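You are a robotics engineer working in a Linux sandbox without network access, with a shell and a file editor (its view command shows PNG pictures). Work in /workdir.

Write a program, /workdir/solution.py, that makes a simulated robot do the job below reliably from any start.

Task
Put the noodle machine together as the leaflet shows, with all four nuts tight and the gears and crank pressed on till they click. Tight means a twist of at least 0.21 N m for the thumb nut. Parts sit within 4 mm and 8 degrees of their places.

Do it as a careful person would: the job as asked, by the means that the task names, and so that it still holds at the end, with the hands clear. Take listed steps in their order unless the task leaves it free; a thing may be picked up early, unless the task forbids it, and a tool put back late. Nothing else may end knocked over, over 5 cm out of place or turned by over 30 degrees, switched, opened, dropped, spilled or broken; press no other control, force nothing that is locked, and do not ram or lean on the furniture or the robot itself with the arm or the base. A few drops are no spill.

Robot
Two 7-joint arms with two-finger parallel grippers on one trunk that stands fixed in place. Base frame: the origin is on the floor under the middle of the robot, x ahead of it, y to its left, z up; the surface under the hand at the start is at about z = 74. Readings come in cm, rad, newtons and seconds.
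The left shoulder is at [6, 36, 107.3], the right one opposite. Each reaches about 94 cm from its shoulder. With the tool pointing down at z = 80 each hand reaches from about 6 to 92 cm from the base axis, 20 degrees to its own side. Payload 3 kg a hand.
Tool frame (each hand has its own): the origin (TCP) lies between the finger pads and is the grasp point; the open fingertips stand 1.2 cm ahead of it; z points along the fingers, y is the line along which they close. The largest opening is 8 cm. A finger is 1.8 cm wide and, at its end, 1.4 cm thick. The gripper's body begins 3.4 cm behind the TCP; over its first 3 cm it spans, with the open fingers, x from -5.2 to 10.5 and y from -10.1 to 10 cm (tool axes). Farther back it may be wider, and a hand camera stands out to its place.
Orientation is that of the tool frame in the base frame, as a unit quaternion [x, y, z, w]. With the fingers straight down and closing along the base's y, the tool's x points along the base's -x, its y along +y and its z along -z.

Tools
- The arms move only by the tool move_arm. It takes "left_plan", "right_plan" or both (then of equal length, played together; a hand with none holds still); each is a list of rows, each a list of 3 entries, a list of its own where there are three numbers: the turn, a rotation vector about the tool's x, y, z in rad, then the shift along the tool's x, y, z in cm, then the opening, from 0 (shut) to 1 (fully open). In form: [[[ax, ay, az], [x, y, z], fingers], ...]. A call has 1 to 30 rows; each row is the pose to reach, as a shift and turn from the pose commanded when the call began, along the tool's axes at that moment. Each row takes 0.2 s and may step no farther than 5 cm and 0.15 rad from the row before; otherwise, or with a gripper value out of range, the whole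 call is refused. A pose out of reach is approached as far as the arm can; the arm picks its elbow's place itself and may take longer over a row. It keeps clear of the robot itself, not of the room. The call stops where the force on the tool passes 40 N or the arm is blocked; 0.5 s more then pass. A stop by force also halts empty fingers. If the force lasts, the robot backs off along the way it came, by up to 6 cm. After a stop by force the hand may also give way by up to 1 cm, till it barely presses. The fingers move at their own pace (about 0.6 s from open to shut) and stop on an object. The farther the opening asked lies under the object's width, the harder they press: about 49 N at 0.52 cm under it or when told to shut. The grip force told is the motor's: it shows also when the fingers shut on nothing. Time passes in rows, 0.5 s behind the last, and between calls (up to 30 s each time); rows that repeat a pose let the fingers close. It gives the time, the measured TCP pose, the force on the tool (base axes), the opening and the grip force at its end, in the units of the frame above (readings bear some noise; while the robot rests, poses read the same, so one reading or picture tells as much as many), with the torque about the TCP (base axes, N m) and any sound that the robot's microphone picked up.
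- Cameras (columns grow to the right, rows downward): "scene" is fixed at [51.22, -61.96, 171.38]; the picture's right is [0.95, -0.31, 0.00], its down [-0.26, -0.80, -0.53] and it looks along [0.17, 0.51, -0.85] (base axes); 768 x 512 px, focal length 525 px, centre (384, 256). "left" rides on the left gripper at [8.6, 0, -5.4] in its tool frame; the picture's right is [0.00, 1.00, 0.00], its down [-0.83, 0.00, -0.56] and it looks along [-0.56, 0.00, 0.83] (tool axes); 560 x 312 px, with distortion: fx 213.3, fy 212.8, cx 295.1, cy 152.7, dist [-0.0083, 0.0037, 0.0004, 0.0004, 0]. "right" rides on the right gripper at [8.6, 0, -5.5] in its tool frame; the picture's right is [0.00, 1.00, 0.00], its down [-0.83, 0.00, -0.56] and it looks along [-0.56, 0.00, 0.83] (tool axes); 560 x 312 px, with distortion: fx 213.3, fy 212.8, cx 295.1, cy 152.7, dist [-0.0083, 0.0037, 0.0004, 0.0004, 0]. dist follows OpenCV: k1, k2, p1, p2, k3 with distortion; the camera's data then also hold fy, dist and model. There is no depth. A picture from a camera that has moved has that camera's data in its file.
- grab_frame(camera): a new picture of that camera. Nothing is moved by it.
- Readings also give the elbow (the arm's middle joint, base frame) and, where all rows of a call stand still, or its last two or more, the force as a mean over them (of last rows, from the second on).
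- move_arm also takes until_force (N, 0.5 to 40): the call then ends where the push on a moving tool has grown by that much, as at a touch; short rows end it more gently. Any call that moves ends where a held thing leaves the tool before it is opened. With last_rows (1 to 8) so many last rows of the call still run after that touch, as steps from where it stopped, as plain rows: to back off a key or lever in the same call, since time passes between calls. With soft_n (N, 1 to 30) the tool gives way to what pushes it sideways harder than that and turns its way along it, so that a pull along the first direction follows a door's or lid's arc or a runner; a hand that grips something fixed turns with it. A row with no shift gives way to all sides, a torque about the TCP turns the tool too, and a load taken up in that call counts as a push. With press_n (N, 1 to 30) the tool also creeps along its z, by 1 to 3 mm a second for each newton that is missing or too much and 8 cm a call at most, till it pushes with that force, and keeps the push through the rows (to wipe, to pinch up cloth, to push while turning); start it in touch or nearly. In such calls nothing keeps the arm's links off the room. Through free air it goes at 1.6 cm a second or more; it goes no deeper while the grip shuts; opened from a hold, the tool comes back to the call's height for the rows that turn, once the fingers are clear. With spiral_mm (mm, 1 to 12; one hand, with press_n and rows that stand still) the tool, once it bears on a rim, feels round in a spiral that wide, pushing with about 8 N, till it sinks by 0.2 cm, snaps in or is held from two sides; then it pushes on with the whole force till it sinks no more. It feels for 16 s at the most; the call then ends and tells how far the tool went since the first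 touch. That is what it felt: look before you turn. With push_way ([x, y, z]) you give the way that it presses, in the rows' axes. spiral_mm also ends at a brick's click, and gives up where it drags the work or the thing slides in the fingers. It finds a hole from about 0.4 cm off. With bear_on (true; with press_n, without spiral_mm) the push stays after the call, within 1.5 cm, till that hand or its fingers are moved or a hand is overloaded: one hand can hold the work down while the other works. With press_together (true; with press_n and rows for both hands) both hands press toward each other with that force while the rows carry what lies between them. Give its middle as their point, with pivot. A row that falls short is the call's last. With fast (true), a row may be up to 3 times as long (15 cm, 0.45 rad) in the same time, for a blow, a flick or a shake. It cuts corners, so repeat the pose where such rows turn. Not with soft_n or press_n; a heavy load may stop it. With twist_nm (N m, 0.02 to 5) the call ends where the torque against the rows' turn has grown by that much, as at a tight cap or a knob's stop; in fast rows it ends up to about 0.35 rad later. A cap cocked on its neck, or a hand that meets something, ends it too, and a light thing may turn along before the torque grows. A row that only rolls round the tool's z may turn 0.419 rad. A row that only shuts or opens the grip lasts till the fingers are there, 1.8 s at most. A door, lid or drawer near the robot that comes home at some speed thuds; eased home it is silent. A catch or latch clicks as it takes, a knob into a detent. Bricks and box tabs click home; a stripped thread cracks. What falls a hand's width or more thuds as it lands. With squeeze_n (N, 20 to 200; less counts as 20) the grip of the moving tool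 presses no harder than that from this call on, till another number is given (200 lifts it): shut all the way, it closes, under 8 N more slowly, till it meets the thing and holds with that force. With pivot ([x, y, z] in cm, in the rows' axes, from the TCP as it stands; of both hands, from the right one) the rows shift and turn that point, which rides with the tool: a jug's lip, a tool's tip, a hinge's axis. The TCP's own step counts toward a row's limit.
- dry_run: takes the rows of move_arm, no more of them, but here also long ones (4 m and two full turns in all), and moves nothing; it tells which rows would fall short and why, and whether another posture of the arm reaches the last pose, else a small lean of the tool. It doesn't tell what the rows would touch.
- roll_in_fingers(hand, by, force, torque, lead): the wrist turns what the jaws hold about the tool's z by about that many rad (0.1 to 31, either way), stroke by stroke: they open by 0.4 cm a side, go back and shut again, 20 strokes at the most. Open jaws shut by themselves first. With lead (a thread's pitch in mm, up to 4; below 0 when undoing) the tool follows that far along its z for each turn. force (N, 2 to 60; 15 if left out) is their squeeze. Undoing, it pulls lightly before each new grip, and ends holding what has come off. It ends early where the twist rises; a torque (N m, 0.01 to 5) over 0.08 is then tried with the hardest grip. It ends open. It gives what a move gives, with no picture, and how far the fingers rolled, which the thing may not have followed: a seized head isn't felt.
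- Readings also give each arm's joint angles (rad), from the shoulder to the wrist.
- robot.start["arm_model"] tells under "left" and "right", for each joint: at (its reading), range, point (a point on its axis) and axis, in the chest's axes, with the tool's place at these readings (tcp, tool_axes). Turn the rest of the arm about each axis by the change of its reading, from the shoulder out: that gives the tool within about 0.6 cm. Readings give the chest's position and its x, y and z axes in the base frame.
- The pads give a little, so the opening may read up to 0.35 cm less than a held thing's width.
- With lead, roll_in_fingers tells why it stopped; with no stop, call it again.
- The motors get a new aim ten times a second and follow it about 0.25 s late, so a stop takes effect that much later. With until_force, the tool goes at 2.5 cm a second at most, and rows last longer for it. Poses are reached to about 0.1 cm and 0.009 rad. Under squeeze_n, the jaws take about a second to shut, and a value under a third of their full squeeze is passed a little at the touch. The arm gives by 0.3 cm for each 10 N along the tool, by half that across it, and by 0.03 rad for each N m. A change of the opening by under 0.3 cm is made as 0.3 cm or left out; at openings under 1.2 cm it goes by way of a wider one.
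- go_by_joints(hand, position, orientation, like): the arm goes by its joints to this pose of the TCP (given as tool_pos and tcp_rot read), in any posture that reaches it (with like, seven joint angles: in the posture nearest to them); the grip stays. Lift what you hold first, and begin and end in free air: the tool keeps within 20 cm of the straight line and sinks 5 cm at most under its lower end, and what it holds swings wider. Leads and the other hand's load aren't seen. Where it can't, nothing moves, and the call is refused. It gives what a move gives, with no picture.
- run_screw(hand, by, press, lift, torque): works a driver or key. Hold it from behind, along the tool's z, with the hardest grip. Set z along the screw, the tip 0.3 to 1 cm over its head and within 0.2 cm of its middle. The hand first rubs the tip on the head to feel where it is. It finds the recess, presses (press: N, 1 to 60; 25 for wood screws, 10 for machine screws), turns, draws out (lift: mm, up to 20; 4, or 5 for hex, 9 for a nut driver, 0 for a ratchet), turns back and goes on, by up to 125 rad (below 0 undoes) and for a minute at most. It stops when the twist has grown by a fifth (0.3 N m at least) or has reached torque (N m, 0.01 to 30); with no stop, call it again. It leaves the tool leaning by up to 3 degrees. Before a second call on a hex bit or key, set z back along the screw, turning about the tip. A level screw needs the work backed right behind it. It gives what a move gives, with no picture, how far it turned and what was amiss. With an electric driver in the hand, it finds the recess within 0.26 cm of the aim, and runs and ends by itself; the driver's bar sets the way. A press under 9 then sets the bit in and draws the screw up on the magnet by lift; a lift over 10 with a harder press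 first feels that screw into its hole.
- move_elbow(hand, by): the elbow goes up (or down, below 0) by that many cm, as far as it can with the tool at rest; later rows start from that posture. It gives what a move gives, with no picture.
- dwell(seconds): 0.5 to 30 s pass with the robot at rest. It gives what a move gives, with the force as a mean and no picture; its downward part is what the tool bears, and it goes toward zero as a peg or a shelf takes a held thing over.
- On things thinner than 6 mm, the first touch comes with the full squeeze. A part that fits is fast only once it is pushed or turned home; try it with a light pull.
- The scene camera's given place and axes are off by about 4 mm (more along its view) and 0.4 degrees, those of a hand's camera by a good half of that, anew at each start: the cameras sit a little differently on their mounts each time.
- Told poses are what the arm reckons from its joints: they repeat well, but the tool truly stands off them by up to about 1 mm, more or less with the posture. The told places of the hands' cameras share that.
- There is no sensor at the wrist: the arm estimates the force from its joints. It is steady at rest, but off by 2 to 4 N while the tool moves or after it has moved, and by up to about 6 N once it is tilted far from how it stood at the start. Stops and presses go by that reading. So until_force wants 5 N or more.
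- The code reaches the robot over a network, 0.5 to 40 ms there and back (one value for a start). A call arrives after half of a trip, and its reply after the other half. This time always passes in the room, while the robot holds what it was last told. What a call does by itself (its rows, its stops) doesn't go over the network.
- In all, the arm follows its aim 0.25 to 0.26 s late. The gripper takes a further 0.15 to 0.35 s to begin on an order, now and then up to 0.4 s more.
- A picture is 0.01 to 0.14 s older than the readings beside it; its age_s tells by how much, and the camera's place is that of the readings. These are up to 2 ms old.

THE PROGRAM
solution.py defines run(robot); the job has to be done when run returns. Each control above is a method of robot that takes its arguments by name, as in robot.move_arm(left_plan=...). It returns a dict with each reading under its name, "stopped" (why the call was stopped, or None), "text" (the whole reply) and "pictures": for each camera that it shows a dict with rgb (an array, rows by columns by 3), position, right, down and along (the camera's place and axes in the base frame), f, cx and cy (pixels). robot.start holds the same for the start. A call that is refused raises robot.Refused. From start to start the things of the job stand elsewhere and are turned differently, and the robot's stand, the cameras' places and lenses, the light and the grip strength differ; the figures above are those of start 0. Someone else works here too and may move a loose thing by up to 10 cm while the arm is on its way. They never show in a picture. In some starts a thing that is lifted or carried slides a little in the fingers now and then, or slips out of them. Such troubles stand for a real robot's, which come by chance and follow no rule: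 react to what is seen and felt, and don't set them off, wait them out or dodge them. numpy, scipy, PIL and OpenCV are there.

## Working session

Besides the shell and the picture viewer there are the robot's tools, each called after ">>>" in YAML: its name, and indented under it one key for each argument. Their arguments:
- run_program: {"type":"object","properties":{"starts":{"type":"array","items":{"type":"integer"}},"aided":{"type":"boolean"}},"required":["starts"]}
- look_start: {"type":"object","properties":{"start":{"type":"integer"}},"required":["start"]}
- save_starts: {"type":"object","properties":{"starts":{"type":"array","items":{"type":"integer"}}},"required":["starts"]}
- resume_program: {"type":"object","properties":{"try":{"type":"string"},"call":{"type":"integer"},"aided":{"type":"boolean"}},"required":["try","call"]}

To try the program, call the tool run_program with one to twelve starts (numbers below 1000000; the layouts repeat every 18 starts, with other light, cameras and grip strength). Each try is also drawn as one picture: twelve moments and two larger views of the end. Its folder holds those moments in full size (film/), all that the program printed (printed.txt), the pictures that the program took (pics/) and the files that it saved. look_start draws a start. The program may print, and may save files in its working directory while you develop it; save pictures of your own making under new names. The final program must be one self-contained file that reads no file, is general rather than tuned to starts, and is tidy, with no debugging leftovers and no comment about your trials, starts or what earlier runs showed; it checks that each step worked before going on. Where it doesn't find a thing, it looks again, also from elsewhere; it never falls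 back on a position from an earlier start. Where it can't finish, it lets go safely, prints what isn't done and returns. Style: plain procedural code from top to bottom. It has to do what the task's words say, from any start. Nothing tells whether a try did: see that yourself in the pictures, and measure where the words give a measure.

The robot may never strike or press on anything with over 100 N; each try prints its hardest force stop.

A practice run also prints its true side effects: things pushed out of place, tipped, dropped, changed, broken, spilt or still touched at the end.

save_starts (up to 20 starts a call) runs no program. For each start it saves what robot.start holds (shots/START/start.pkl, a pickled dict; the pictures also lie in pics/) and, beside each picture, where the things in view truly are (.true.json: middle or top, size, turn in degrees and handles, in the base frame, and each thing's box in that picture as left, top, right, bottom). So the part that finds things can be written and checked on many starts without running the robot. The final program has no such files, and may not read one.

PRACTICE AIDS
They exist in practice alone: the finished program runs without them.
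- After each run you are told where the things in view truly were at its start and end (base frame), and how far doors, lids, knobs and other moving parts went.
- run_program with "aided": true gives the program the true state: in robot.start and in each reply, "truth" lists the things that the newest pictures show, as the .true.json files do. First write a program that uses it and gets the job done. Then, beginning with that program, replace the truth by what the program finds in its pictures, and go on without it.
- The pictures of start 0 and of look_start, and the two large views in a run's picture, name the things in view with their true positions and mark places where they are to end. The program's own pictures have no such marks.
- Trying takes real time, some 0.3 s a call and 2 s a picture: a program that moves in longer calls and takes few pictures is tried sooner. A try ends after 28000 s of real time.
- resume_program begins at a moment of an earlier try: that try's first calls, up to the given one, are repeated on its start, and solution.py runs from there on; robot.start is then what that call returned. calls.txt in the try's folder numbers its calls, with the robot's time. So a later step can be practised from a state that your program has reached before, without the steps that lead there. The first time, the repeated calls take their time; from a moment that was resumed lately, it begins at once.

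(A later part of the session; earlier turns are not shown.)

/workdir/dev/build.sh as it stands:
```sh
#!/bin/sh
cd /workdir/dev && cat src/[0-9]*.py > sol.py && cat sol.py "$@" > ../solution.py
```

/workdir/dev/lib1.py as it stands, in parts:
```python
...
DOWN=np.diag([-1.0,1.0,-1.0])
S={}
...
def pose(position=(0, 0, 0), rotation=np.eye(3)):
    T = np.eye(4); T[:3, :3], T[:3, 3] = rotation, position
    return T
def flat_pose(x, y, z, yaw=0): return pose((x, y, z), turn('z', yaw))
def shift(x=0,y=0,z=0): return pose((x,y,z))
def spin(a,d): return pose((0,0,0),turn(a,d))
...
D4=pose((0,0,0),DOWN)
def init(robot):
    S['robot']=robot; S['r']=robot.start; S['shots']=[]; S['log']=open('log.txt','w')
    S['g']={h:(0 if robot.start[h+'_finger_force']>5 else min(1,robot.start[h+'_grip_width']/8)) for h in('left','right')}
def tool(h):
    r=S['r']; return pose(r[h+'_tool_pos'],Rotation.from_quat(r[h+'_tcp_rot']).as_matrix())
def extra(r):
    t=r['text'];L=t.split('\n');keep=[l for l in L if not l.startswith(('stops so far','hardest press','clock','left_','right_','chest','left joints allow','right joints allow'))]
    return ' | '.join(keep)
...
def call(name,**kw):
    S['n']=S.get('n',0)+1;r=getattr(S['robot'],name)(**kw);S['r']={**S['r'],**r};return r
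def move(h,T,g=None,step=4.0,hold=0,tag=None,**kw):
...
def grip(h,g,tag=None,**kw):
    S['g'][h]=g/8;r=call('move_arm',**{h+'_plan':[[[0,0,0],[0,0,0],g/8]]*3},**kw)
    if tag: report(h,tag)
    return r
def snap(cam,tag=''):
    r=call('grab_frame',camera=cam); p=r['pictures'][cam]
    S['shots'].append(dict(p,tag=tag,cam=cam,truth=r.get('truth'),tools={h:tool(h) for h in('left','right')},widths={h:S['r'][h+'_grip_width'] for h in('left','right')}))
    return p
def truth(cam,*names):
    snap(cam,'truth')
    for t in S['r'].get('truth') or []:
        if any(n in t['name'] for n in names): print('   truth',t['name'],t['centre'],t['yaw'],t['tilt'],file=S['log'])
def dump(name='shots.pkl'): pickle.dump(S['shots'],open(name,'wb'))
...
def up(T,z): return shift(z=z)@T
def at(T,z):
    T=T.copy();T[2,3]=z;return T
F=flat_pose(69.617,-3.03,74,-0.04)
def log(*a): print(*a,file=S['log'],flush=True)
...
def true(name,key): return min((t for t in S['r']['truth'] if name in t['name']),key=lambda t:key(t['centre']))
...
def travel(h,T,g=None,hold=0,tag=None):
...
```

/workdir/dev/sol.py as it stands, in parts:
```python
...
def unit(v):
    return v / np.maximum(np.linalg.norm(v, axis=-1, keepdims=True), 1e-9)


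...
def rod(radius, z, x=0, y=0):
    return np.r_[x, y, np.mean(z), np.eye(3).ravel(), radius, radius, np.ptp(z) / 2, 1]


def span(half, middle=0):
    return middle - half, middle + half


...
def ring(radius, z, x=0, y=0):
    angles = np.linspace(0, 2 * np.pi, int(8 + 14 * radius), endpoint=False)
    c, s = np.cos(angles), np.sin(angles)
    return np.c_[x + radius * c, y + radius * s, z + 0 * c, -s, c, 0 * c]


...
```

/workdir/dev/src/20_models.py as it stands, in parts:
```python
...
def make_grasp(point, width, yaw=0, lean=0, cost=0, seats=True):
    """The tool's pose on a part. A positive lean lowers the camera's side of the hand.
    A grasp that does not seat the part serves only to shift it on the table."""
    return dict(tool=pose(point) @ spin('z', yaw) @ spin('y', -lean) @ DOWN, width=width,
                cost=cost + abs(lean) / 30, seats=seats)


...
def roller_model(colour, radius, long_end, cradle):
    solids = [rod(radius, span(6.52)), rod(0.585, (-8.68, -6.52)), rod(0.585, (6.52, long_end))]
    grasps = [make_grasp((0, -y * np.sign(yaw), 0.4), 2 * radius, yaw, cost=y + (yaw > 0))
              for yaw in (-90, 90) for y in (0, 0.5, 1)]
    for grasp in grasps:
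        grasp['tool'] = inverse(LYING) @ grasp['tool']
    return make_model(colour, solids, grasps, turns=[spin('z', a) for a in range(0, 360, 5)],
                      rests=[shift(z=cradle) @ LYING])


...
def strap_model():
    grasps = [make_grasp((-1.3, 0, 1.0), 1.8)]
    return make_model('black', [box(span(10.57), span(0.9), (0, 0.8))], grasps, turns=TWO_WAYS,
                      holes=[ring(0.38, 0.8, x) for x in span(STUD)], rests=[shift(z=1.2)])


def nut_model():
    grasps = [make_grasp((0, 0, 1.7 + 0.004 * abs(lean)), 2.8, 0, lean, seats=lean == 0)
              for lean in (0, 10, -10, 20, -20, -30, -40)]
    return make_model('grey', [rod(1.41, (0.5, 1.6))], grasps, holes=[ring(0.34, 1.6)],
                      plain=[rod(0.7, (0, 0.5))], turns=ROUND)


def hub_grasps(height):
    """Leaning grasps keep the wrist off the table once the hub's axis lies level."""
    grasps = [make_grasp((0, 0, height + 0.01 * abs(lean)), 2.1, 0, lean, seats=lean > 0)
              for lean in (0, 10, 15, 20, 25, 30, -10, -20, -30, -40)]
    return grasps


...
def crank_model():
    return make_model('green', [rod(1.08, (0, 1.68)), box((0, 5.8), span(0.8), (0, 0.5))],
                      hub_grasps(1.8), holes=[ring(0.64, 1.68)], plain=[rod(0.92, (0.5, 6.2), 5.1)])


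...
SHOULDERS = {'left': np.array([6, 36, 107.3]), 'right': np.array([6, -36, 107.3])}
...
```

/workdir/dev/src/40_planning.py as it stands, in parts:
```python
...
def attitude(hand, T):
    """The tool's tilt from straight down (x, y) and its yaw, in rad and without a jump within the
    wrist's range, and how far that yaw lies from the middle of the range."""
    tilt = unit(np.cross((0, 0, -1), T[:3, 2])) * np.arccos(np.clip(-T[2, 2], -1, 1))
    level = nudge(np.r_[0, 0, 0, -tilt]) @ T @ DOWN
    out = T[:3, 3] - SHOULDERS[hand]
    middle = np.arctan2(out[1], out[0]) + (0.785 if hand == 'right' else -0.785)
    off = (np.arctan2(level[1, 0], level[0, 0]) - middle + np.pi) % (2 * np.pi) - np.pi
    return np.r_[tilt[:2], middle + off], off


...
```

View /workdir/pics/a.png

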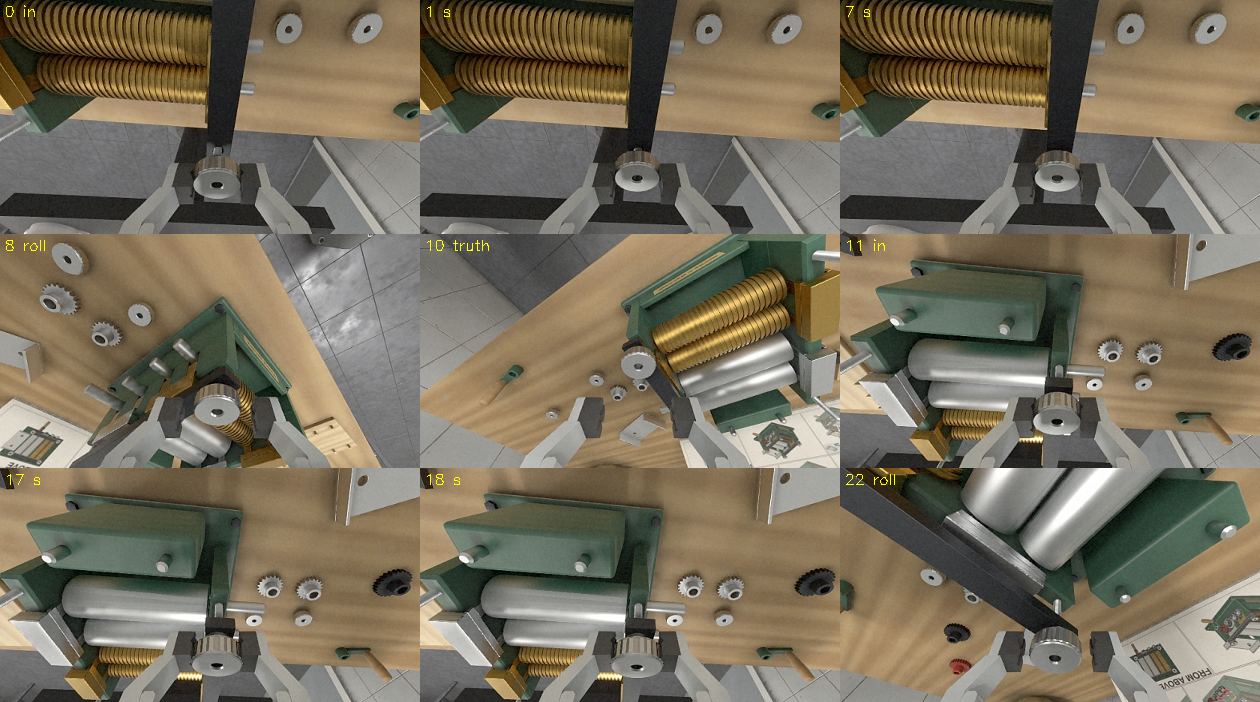

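```bash
cd /workdir/dev; cat > m7.py <<'E'
def stroke(h,a,dz,g,per=.41,hold=0,**kw):
    n=int(np.ceil(abs(a)/per));S['g'][h]=g/8;rows=[[[0,0,a*k/n],[0,0,dz*k/n],g/8] for k in range(1,n+1)]
    return call('move_arm',**{h+'_plan':rows+rows[-1:]*hold},**kw)
def nut(x,y,sx,sy,off,own):
    h='right'
    P=flat_pose(x,y,74,0);G=shift(0,0,1.7)@D4;T=P@G
    travel(h,at(T,93),g=3.7);move(h,up(T,3))
    move(h,T,step=1,hold=2);grip(h,0,tag='grip',squeeze_n=60)
    move(h,up(T,4),step=2);move(h,at(T,94))
    Q=F@shift(sx+off,sy,12.65)@spin('z',185)@G
    def seat(tag,look=True):
        t=None
        if look: snap(h,tag);t=true('nut',lambda c:np.hypot(c[0]-Q[0,3],c[1]-Q[1,3]))
        r=S['r'];M=tool(h)
        log(tag,(M[:3,3]-Q[:3,3]).round(2),'yaw',np.degrees(np.arctan2(M[1,1],M[0,1])).round(1),'F',r[h+'_ft_force'],'Mz',r[h+'_moment'][2],'w',r[h+'_grip_width'],t and (t['centre'],t['yaw'],t['tilt']),last['text'] if last else '');last.clear()
    def do(r): last['text']=extra(r)[-230:];return r
    last={}
    travel(h,at(Q,94));move(h,up(Q,2.0),tag='above',hold=2);seat('above')
    move(h,up(Q,0),step=.2,until_force=5,hold=3);seat('in')
    do(move(h,tool(h),hold=3,press_n=10,spiral_mm=2.5));seat('spiral')
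    if own:
        for k in range(12):
            stop=do(stroke(h,4.7,.075,0,twist_nm=.25))['stopped'];seat('fwd')
            if stop: break
            grip(h,3.6);stroke(h,-4.7,0,3.6);grip(h,0)
        grip(h,3.6);travel(h,at(Q,tool(h)[2,3]),hold=2);grip(h,0);grip(h,0);seat('regrip')
        for k in range(16):
            do(stroke(h,.08,0,0,per=.02,hold=3));seat('tight')
    else:
        for torque in (.3,.3,.3,.3,.3,.5):
            r=do(call('roll_in_fingers',hand=h,by=31,lead=1.0,torque=torque,force=40));S['g'][h]=r[h+'_grip_width']/8;seat(f'roll {torque}')
    grip(h,4.2,tag='open')
    move(h,at(tool(h),93));truth(h,'nut')
def run(robot):
    init(robot)
    travel('left',pose([50,42,108],DOWN));travel('right',pose([65,-25,98],DOWN))
    nut(72.5,-30.61,-9.31,-7.49,0,True)
    nut(72.04,-43.05,9.31,-7.49,.15,False)
    dump()
E
cat lib1.py m7.py > ../solution.py
```

```text
(no output)
```

>>> resume_program:
  try: "015_start0"
  call: 183
  aided: true

```text
start 0: the program ran to its end; ended at 493 s after 127 calls; force stops 0; side effects: none; picture: runs/020_start0/film.png
truly, at the start (base frame, cm): grooved roller middle [58.1, 27.9, 76.6], turned 4.0 degrees; grooved roller middle [64.9, 28.4, 76.6], turned 4.0 degrees; smooth roller middle [71.7, 28.8, 77.0], turned 4.0 degrees; long drive roller middle [78.5, 28.2, 77.0], turned 4.0 degrees; short keeper middle [60.7, -18.1, 75.9], turned -78.0 degrees; short keeper middle [59.4, -30.1, 75.9], turned -90.0 degrees; long keeper middle [57.0, -26.0, 75.9], turned -85.0 degrees; long keeper middle [57.2, -34.3, 75.9], turned -94.0 degrees; top strap middle [87.5, 22.1, 75.6], turned -92.0 degrees; top strap middle [92.1, 21.9, 75.6], turned -92.0 degrees; feed chute middle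 [89.8, -28.1, 75.2], turned -67.0 degrees; thumb nut middle [67.6, -17.4, 74.8], turned -80.0 degrees; thumb nut middle [72.5, -30.6, 74.8], turned -93.0 degrees; thumb nut middle [68.3, -25.8, 74.8], turned -107.0 degrees; thumb nut middle [72.0, -43.1, 74.8], turned -83.0 degrees; small gear middle [74.2, -24.8, 75.1], turned -98.0 degrees
truly, at the end (base frame, cm): grooved roller middle [63.0, -3.9, 81.5], turned 0.0 degrees; grooved roller middle [66.6, -3.9, 81.5], turned 0.0 degrees; smooth roller middle [71.2, -4.1, 81.5], turned 0.0 degrees; long drive roller middle [75.8, -5.0, 81.5], turned 0.0 degrees; short keeper middle [64.8, -10.5, 84.0], turned -90.0 degrees; short keeper middle [64.8, 4.4, 84.0], turned -90.0 degrees; long keeper middle [73.5, 4.5, 84.0], turned -90.0 degrees; long keeper middle [73.5, -10.6, 84.0], turned -90.0 degrees; top strap middle [69.5, -10.6, 86.9], turned 0.0 degrees; top strap middle [88.1, 21.2, 75.6], turned -106.0 degrees; feed chute middle [89.8, -28.1, 75.2], turned -67.0 degrees; thumb nut middle [67.6, -17.4, 74.8], turned -80.0 degrees; thumb nut middle [60.3, -10.5, 87.5], turned -136.0 degrees; thumb nut middle [68.3, -25.8, 74.8], turned -107.0 degrees; thumb nut middle [77.6, -31.3, 74.8], turned -20.0 degrees; small gear middle [74.2, -24.8, 75.1], turned -98.0 degrees
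```

```bash
cd /workdir/dev; cut -c1-420 ../runs/020_start0/log.txt
```

```text
[6] grip r [ 72.49 -30.67  75.73]  F [-0.4, 1.4, 0.8] M [-0.21, -0.05, -0.11] w 2.7 49.1 t 235.6 
[11] above r [ 60.34 -10.5   90.38] err [0.04 0.01 0.03] [-0.11 -0.   -0.03] F [2.1, 0.6, -0.9] M [-0.16, 0.2, -0.16] w 2.7 49.1 t 245.2 
above [0.04 0.01 2.03] yaw -85.1 F [2.1, 0.6, -0.9] Mz -0.16 w 2.7 ([60.3, -10.5, 89.5], 92.0, 0) 
[13]  r [ 60.34 -10.58  89.34] err [ 0.04 -0.07  0.99] [-0.33 -0.36  0.08] F [0.3, 2.4, 0.2] M [-0.27, 0.07, -0.05] w 2.7 49.0 t 247.3 stopped in row 8 (right hand): TOUCH
in [ 0.04 -0.07  0.99] yaw -85.0 F [0.3, 2.4, 0.2] Mz -0.05 w 2.7 ([60.3, -10.6, 88.4], 91.0, 1) 
[15]  r [ 60.3  -10.51  89.03] err [-0.04  0.07 -0.31] [-0.09 -0.58  0.34] F [0.1, -0.7, -1.0] M [-0.06, 0.07, -0.11] w 2.68 48.6 t 263.8 the right tool went since the first touch: [-0.02, 0.0, -0.02] | stopped in row 4 (right hand): it sank and bears again, or is held from two sides; the commanded pose is now the measured one
spiral [-0.    0.    0.68] yaw -84.6 F [0.1, -0.7, -1.0] Mz -0.11 w 2.68 ([60.3, -10.5, 88.1], 89.0, 0) the right tool went since the first touch: [-0.02, 0.0, -0.02] | stopped in row 4 (right hand): it sank and bears again, or is held from two sides; the commanded pose is now the measured one
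fwd [-0.02  0.01  0.6 ] yaw 6.6 F [1.2, 0.5, -1.5] Mz -0.07 w 2.68 ([60.3, -10.5, 88.1], 179.0, 0) 
fwd [-0.04  0.05  0.54] yaw 5.8 F [-3.2, 1.5, -0.2] Mz -0.16 w 2.66 ([60.3, -10.5, 88.0], -93.0, 0) 
fwd [-0.02  0.01  0.47] yaw 6.2 F [2.1, -0.4, -2.2] Mz -0.06 w 2.65 ([60.3, -10.5, 87.9], -6.0, 0) 
fwd [-0.04  0.03  0.39] yaw 6.0 F [-3.3, 2.4, -1.1] Mz -0.04 w 2.65 ([60.3, -10.5, 87.8], 82.0, 0) 
fwd [-0.03  0.01  0.31] yaw 5.8 F [-2.5, 2.6, -0.7] Mz -0.18 w 2.65 ([60.3, -10.5, 87.8], 172.0, 0) 
fwd [-0.01  0.05  0.16] yaw 5.8 F [-4.3, 2.1, -1.8] Mz -0.09 w 2.66 ([60.3, -10.5, 87.7], -99.0, 0) 
fwd [-0.02  0.05  0.17] yaw 6.2 F [-2.2, 2.0, 0.1] Mz 0.08 w 2.65 ([60.3, -10.5, 87.6], -8.0, 0) 
fwd [-0.03 -0.02 -0.01] yaw 6.2 F [-0.1, 1.6, -1.0] Mz -0.08 w 2.66 ([60.3, -10.5, 87.5], 82.0, 0) 
fwd [-0.03 -0.02 -0.03] yaw 131.3 F [-0.5, 1.1, 0.3] Mz -0.12 w 2.66 ([60.3, -10.5, 87.5], -63.0, 0) stopped in row 8 (right hand): the torque grew by the amount asked; the commanded pose is now the measured one
regrip [-0.01 -0.01 -0.06] yaw -85.2 F [0.7, 1.7, 0.0] Mz -0.08 w 2.68 ([60.3, -10.5, 87.5], -63.0, 0) 
tight [-0.01 -0.01 -0.06] yaw -89.7 F [1.6, 2.2, 0.1] Mz 0.09 w 2.68 ([60.3, -10.5, 87.5], -68.0, 0) 
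tight [-0.02 -0.01 -0.06] yaw -94.2 F [-0.9, -0.6, -0.9] Mz 0.05 w 2.7 ([60.3, -10.5, 87.5], -72.0, 0) 
tight [-0.02 -0.01 -0.06] yaw -98.7 F [-1.8, -0.9, 2.1] Mz 0.06 w 2.7 ([60.3, -10.5, 87.5], -77.0, 0) 
tight [-0.02 -0.01 -0.06] yaw -103.4 F [0.1, 0.5, -1.0] Mz -0.02 w 2.7 ([60.3, -10.5, 87.5], -81.0, 0) 
tight [-0.02 -0.01 -0.06] yaw -107.9 F [0.2, -0.4, 0.0] Mz 0.01 w 2.7 ([60.3, -10.5, 87.5], -86.0, 0) 
tight [-0.02 -0.01 -0.06] yaw -112.7 F [0.8, 1.0, -0.5] Mz 0.07 w 2.7 ([60.3, -10.5, 87.5], -91.0, 0) 
tight [-0.02 -0.01 -0.06] yaw -117.0 F [-2.0, -1.5, 0.9] Mz 0.05 w 2.7 ([60.3, -10.5, 87.5], -95.0, 0) 
tight [-0.02 -0.01 -0.07] yaw -121.6 F [0.9, 1.3, -1.4] Mz 0.06 w 2.7 ([60.3, -10.5, 87.5], -99.0, 0) 
tight [-0.02 -0.01 -0.07] yaw -126.4 F [1.3, 0.5, -1.3] Mz 0.01 w 2.7 ([60.3, -10.5, 87.5], -104.0, 0) 
tight [-0.02 -0.02 -0.07] yaw -130.9 F [1.9, 1.5, -0.3] Mz -0.04 w 2.7 ([60.3, -10.5, 87.5], -109.0, 0) 
tight [-0.02 -0.02 -0.07] yaw -135.5 F [1.1, 2.0, -0.3] Mz -0.02 w 2.7 ([60.3, -10.5, 87.5], -113.0, 0) 
tight [-0.02 -0.02 -0.07] yaw -140.1 F [0.5, 2.6, -0.5] Mz 0.02 w 2.7 ([60.3, -10.5, 87.5], -118.0, 0) 
tight [-0.02 -0.02 -0.07] yaw -144.9 F [0.6, 1.1, -1.5] Mz 0.08 w 2.7 ([60.3, -10.5, 87.5], -123.0, 0) 
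tight [-0.02 -0.02 -0.07] yaw -149.2 F [0.6, 1.4, -1.0] Mz 0.05 w 2.7 ([60.3, -10.5, 87.5], -127.0, 0) 
tight [-0.02 -0.02 -0.07] yaw -153.6 F [0.4, 0.0, -1.3] Mz 0.05 w 2.7 ([60.3, -10.5, 87.5], -131.0, 0) 
tight [-0.03 -0.02 -0.07] yaw -158.2 F [-0.9, 1.1, 0.4] Mz 0.05 w 2.7 ([60.3, -10.5, 87.5], -136.0, 0) 
[96] open r [ 60.28 -10.53  88.28]  F [-1.0, 1.5, -0.4] M [-0.25, -0.1, -0.05] w 4.19 0.0 t 382.9 
   truth thumb nut [67.6, -17.4, 74.8] -80.0 0
   truth thumb nut [60.3, -10.5, 87.5] -136.0 0
   truth thumb nut [68.3, -25.8, 74.8] -107.0 0
   truth thumb nut [72.0, -43.1, 74.8] -83.0 0
[102] grip r [ 71.99 -43.04  75.67]  F [0.7, -0.8, -1.5] M [-0.02, 0.07, -0.05] w 2.7 48.8 t 392.2 
[107] above r [ 79.09 -10.52  90.28] err [ 0.02  0.01 -0.07] [ 0.23 -0.1  -0.15] F [0.2, 0.4, -1.1] M [-0.17, 0.05, -0.01] w 2.7 49.2 t 402.2 
above [0.02 0.01 1.93] yaw -85.2 F [0.2, 0.4, -1.1] Mz -0.01 w 2.7 ([79.0, -10.6, 89.5], 102.0, 0) 
[109]  r [ 79.07 -10.54  89.57] err [-0.   -0.01  1.22] [-0.    0.11  0.2 ] F [0.6, 0.8, 1.8] M [-0.14, 0.14, -0.04] w 2.7 49.1 t 404.1 stopped in row 7 (right hand): TOUCH
in [-0.   -0.01  1.22] yaw -84.8 F [0.6, 0.8, 1.8] Mz -0.04 w 2.7 ([79.0, -10.6, 88.8], 102.0, 0) 
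[111]  r [ 78.9  -10.64  89.53] err [-0.17 -0.1  -0.04] [ 0.37 -0.67 -0.  ] F [0.8, 1.0, -0.7] M [-0.15, 0.13, -0.05] w 2.66 48.6 t 411.2 the right tool went since the first touch: [-0.18, -0.1, -0.07] | stopped in row 4 (right hand): it sank and bears again, or is held from two sides; the commanded pose is now the measured one
spiral [-0.17 -0.11  1.18] yaw -84.8 F [0.8, 1.0, -0.7] Mz -0.05 w 2.66 ([78.8, -10.7, 88.7], 109.0, 2) the right tool went since the first touch: [-0.18, -0.1, -0.07] | stopped in row 4 (right hand): it sank and bears again, or is held from two sides; the commanded pose is now the measured one
roll 0.3 [-0.15 -0.1   1.46] yaw 4.8 F [-0.1, 0.0, -0.4] Mz 0.01 w 4.16 ([68.3, -25.8, 74.8], -107.0, 0) heard: thud | fingers rolled: 20.42 | strokes: 7
roll 0.3 [-0.15 -0.1   1.46] yaw 4.8 F [-0.1, 0.0, -0.3] Mz 0.01 w 0.0 ([68.3, -25.8, 74.8], -107.0, 0) fingers rolled: 0.0 | strokes: 0 | stopped: the jaws are shut, and hold nothing
roll 0.3 [-0.15 -0.1   1.46] yaw 4.8 F [-0.1, 0.0, -0.4] Mz 0.01 w 0.0 ([68.3, -25.8, 74.8], -107.0, 0) fingers rolled: 0.0 | strokes: 0 | stopped: the jaws are shut, and hold nothing
roll 0.3 [-0.15 -0.1   1.46] yaw 4.8 F [-0.1, 0.1, -0.4] Mz 0.01 w 0.0 ([68.3, -25.8, 74.8], -107.0, 0) fingers rolled: 0.0 | strokes: 0 | stopped: the jaws are shut, and hold nothing
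roll 0.3 [-0.15 -0.1   1.46] yaw 4.8 F [-0.2, 0.0, -0.4] Mz 0.01 w 0.0 ([68.3, -25.8, 74.8], -107.0, 0) fingers rolled: 0.0 | strokes: 0 | stopped: the jaws are shut, and hold nothing
roll 0.5 [-0.15 -0.1   1.46] yaw 4.8 F [-0.1, 0.0, -0.3] Mz 0.01 w 0.0 ([68.3, -25.8, 74.8], -107.0, 0) fingers rolled: 0.0 | strokes: 0 | stopped: the jaws are shut, and hold nothing
[125] open r [ 78.92 -10.63  89.81]  F [-0.2, 0.0, -0.3] M [-0.13, -0.03, 0.01] w 4.16 0.1 t 492.1 
   truth thumb nut [60.3, -10.5, 87.5] -136.0 0
   truth thumb nut [68.3, -25.8, 74.8] -107.0 0
   truth thumb nut [77.6, -31.3, 74.8] -20.0 180
```

```bash
cd /workdir/dev
python3 - <<'E'
import re
p='/workdir/dev/src/20_models.py';s=open(p).read()
s=s.replace("turns=[spin('z', a) for a in range(0, 360, 5)],","turns=[spin('z', a) for a in range(-35, 36, 5)],")
s=s.replace("""    grasps = [make_grasp((-1.3, 0, 1.0), 1.8)]
""","""    grasps = [make_grasp((x, 0, height + 0.012 * abs(lean)), 1.8, 0, lean, cost=height - 1)
              for x in span(0.67) for height in (1.0, 1.3) for lean in (0, 8, -8)]
""")
s=s.replace("""seats=lean == 0)
              for lean in (0, 10, -10, 20, -20, -30, -40)]""","""cost=abs(lean) / 3 if abs(lean) < 5 else 0,
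                         seats=abs(lean) < 5) for lean in (0, -3, 3, 10, -10, 20, -20, -30, -40)]""")
s=s.replace('''def hub_grasps(height):
    """Leaning grasps keep the wrist off the table once the hub's axis lies level."""
    grasps = [make_grasp((0, 0, height + 0.01 * abs(lean)), 2.1, 0, lean, seats=lean > 0)
              for lean in (0, 10, 15, 20, 25, 30, -10, -20, -30, -40)]
    return grasps
''','''def hub_grasps(height, yaws=(0,)):
    """Leaning grasps keep the wrist off the table once the hub's axis lies level."""
    return [make_grasp((0, 0, height + 0.01 * abs(lean)), 2.1, yaw, lean, abs(yaw) / 60, lean > 0)
            for yaw in yaws for lean in (0, 10, 15, 20, 25, 30, -10, -20, -30, -40)]
''')
s=s.replace("""                      hub_grasps(1.8), holes=[ring(0.64, 1.68)], plain=[rod(0.92, (0.5, 6.2), 5.1)])""","""                      hub_grasps(1.8, (0, 15, -15, 30, -30)), holes=[ring(0.64, 1.68)],
                      plain=[rod(0.92, (0.5, 6.2), 5.1)])""")
open(p,'w').write(s)
p='/workdir/dev/src/40_planning.py';s=open(p).read()
s=s.replace("""    out = T[:3, 3] - SHOULDERS[hand]
    middle = np.arctan2(out[1], out[0]) + (0.785 if hand == 'right' else -0.785)
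""","""    out = unit((T[:3, 3] - SHOULDERS[hand])[:2])
    middle = np.arctan2(out[1], out[0]) + (0.785 if hand == 'right' else -0.785) - 0.7 * tilt[:2] @ out
""")
open(p,'w').write(s)
E
sh build.sh; python3 t17.py "[0,3,5,10]"
```

```text
0 67 drive  l 0.1 L0/10 d0.00 o0.0; smooth l 1.9 L0/35 d0.75 o0.0; groove l 2.1 L0/30 d1.25 o0.0 6s; groove l 3.0 L0/35 d1.00 o-1.0 4s; short  r 1.9 L10/10; long k r 0.3 L0/0; short  r 2.7 L30/30; long k r 1.0 L0/0; strap l 0.6 L13/0; strap l 0.3 L13/0; nut> r 0.4 L0/0 [ 68. -26.][ 58. -20.] 20s; nut l 0.4 L0/0; nut r 0.3 L0/0; nut r 0.0 L0/0; nut> r 1.8 L20/20 [ 68. -17.][ 68. -24.] 23s; nut r 0.0 L0/0; red ge r 1.0 L10/81; black  r 1.0 L10/81; small  r 1.2 L15/77; small  r 3.8 L30/69; crank r 1.6 L10/80; chute r 5.0 L24/24
3 42 drive  l 0.1 L0/10 d0.00 o0.0; smooth l 2.0 L0/35 d0.75 o0.0; groove l 2.1 L0/30 d1.25 o0.0 5s; groove l 3.1 L0/35 d1.00 o-1.0; short  r 0.5 L0/0; long k r 0.3 L0/0; short  r 2.2 L20/20; long k r 0.3 L0/0; strap l 0.9 L19/0; strap l 0.6 L19/0; nut> r 0.4 L0/0 [ 66. -20.][ 58. -20.] 18s; nut l 0.4 L0/0; nut r 0.3 L0/0; nut r 0.0 L0/0; nut r 0.0 L0/0; red ge r 1.0 L10/81; black  r 1.0 L10/81; small  r 1.1 L10/81; small  r 4.4 L30/69; crank r 2.0 L10/80; chute> r 5.3 L24/24 [ 91. -22.][ 88. -24.] 3s; chute r 3.6 L16/16
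5 77 drive  l 0.1 L0/10 d0.00 o0.0; smooth l 1.9 L0/35 d0.75 o0.0; groove l 2.1 L0/30 d1.25 o0.0 6s; groove l 3.0 L0/35 d1.00 o-1.0 3s; short  r 0.6 L0/0; long k r 0.3 L0/0; short  r 0.7 L10/10; long k r 0.3 L0/0; strap l 0.7 L17/0; strap l 0.3 L17/0; nut> r 0.4 L0/0 [ 67. -30.][ 58. -20.] 25s; nut l 0.4 L0/0; nut r 0.3 L0/0; nut r 0.0 L0/0; nut> r 2.9 L20/20 [ 64. -17.][ 68. -24.] 27s; nut r 0.0 L0/0; red ge r 1.0 L10/81; black  r 1.0 L10/81; small  r 1.0 L10/81; small  r 3.8 L30/69; crank r 1.8 L10/80; chute r 3.6 L16/16
10 42 drive  l 0.1 L0/10 d0.00 o0.0; smooth l 2.0 L0/35 d0.75 o0.0; groove l 2.1 L0/30 d1.25 o0.0 7s; groove l 3.1 L0/35 d1.00 o-1.0 7s; short  l 0.3 L0/0; long k l 1.1 L0/0; short > r 3.6 L30/30 [59. -7.][ 58. -10.] 15s; short  r 0.2 L0/0; long k r 1.4 L0/0; strap l 0.6 L16/0; strap l 0.2 L16/0; nut l 0.7 L0/0; nut r 0.3 L0/0; nut r 1.5 L3/3; nut r 0.0 L0/0; red ge r 1.1 L10/81; black  r 1.0 L10/81; small  r 1.1 L10/81; small  r 3.8 L30/69; crank r 2.2 L10/81; chute r 4.8 L24/24
```

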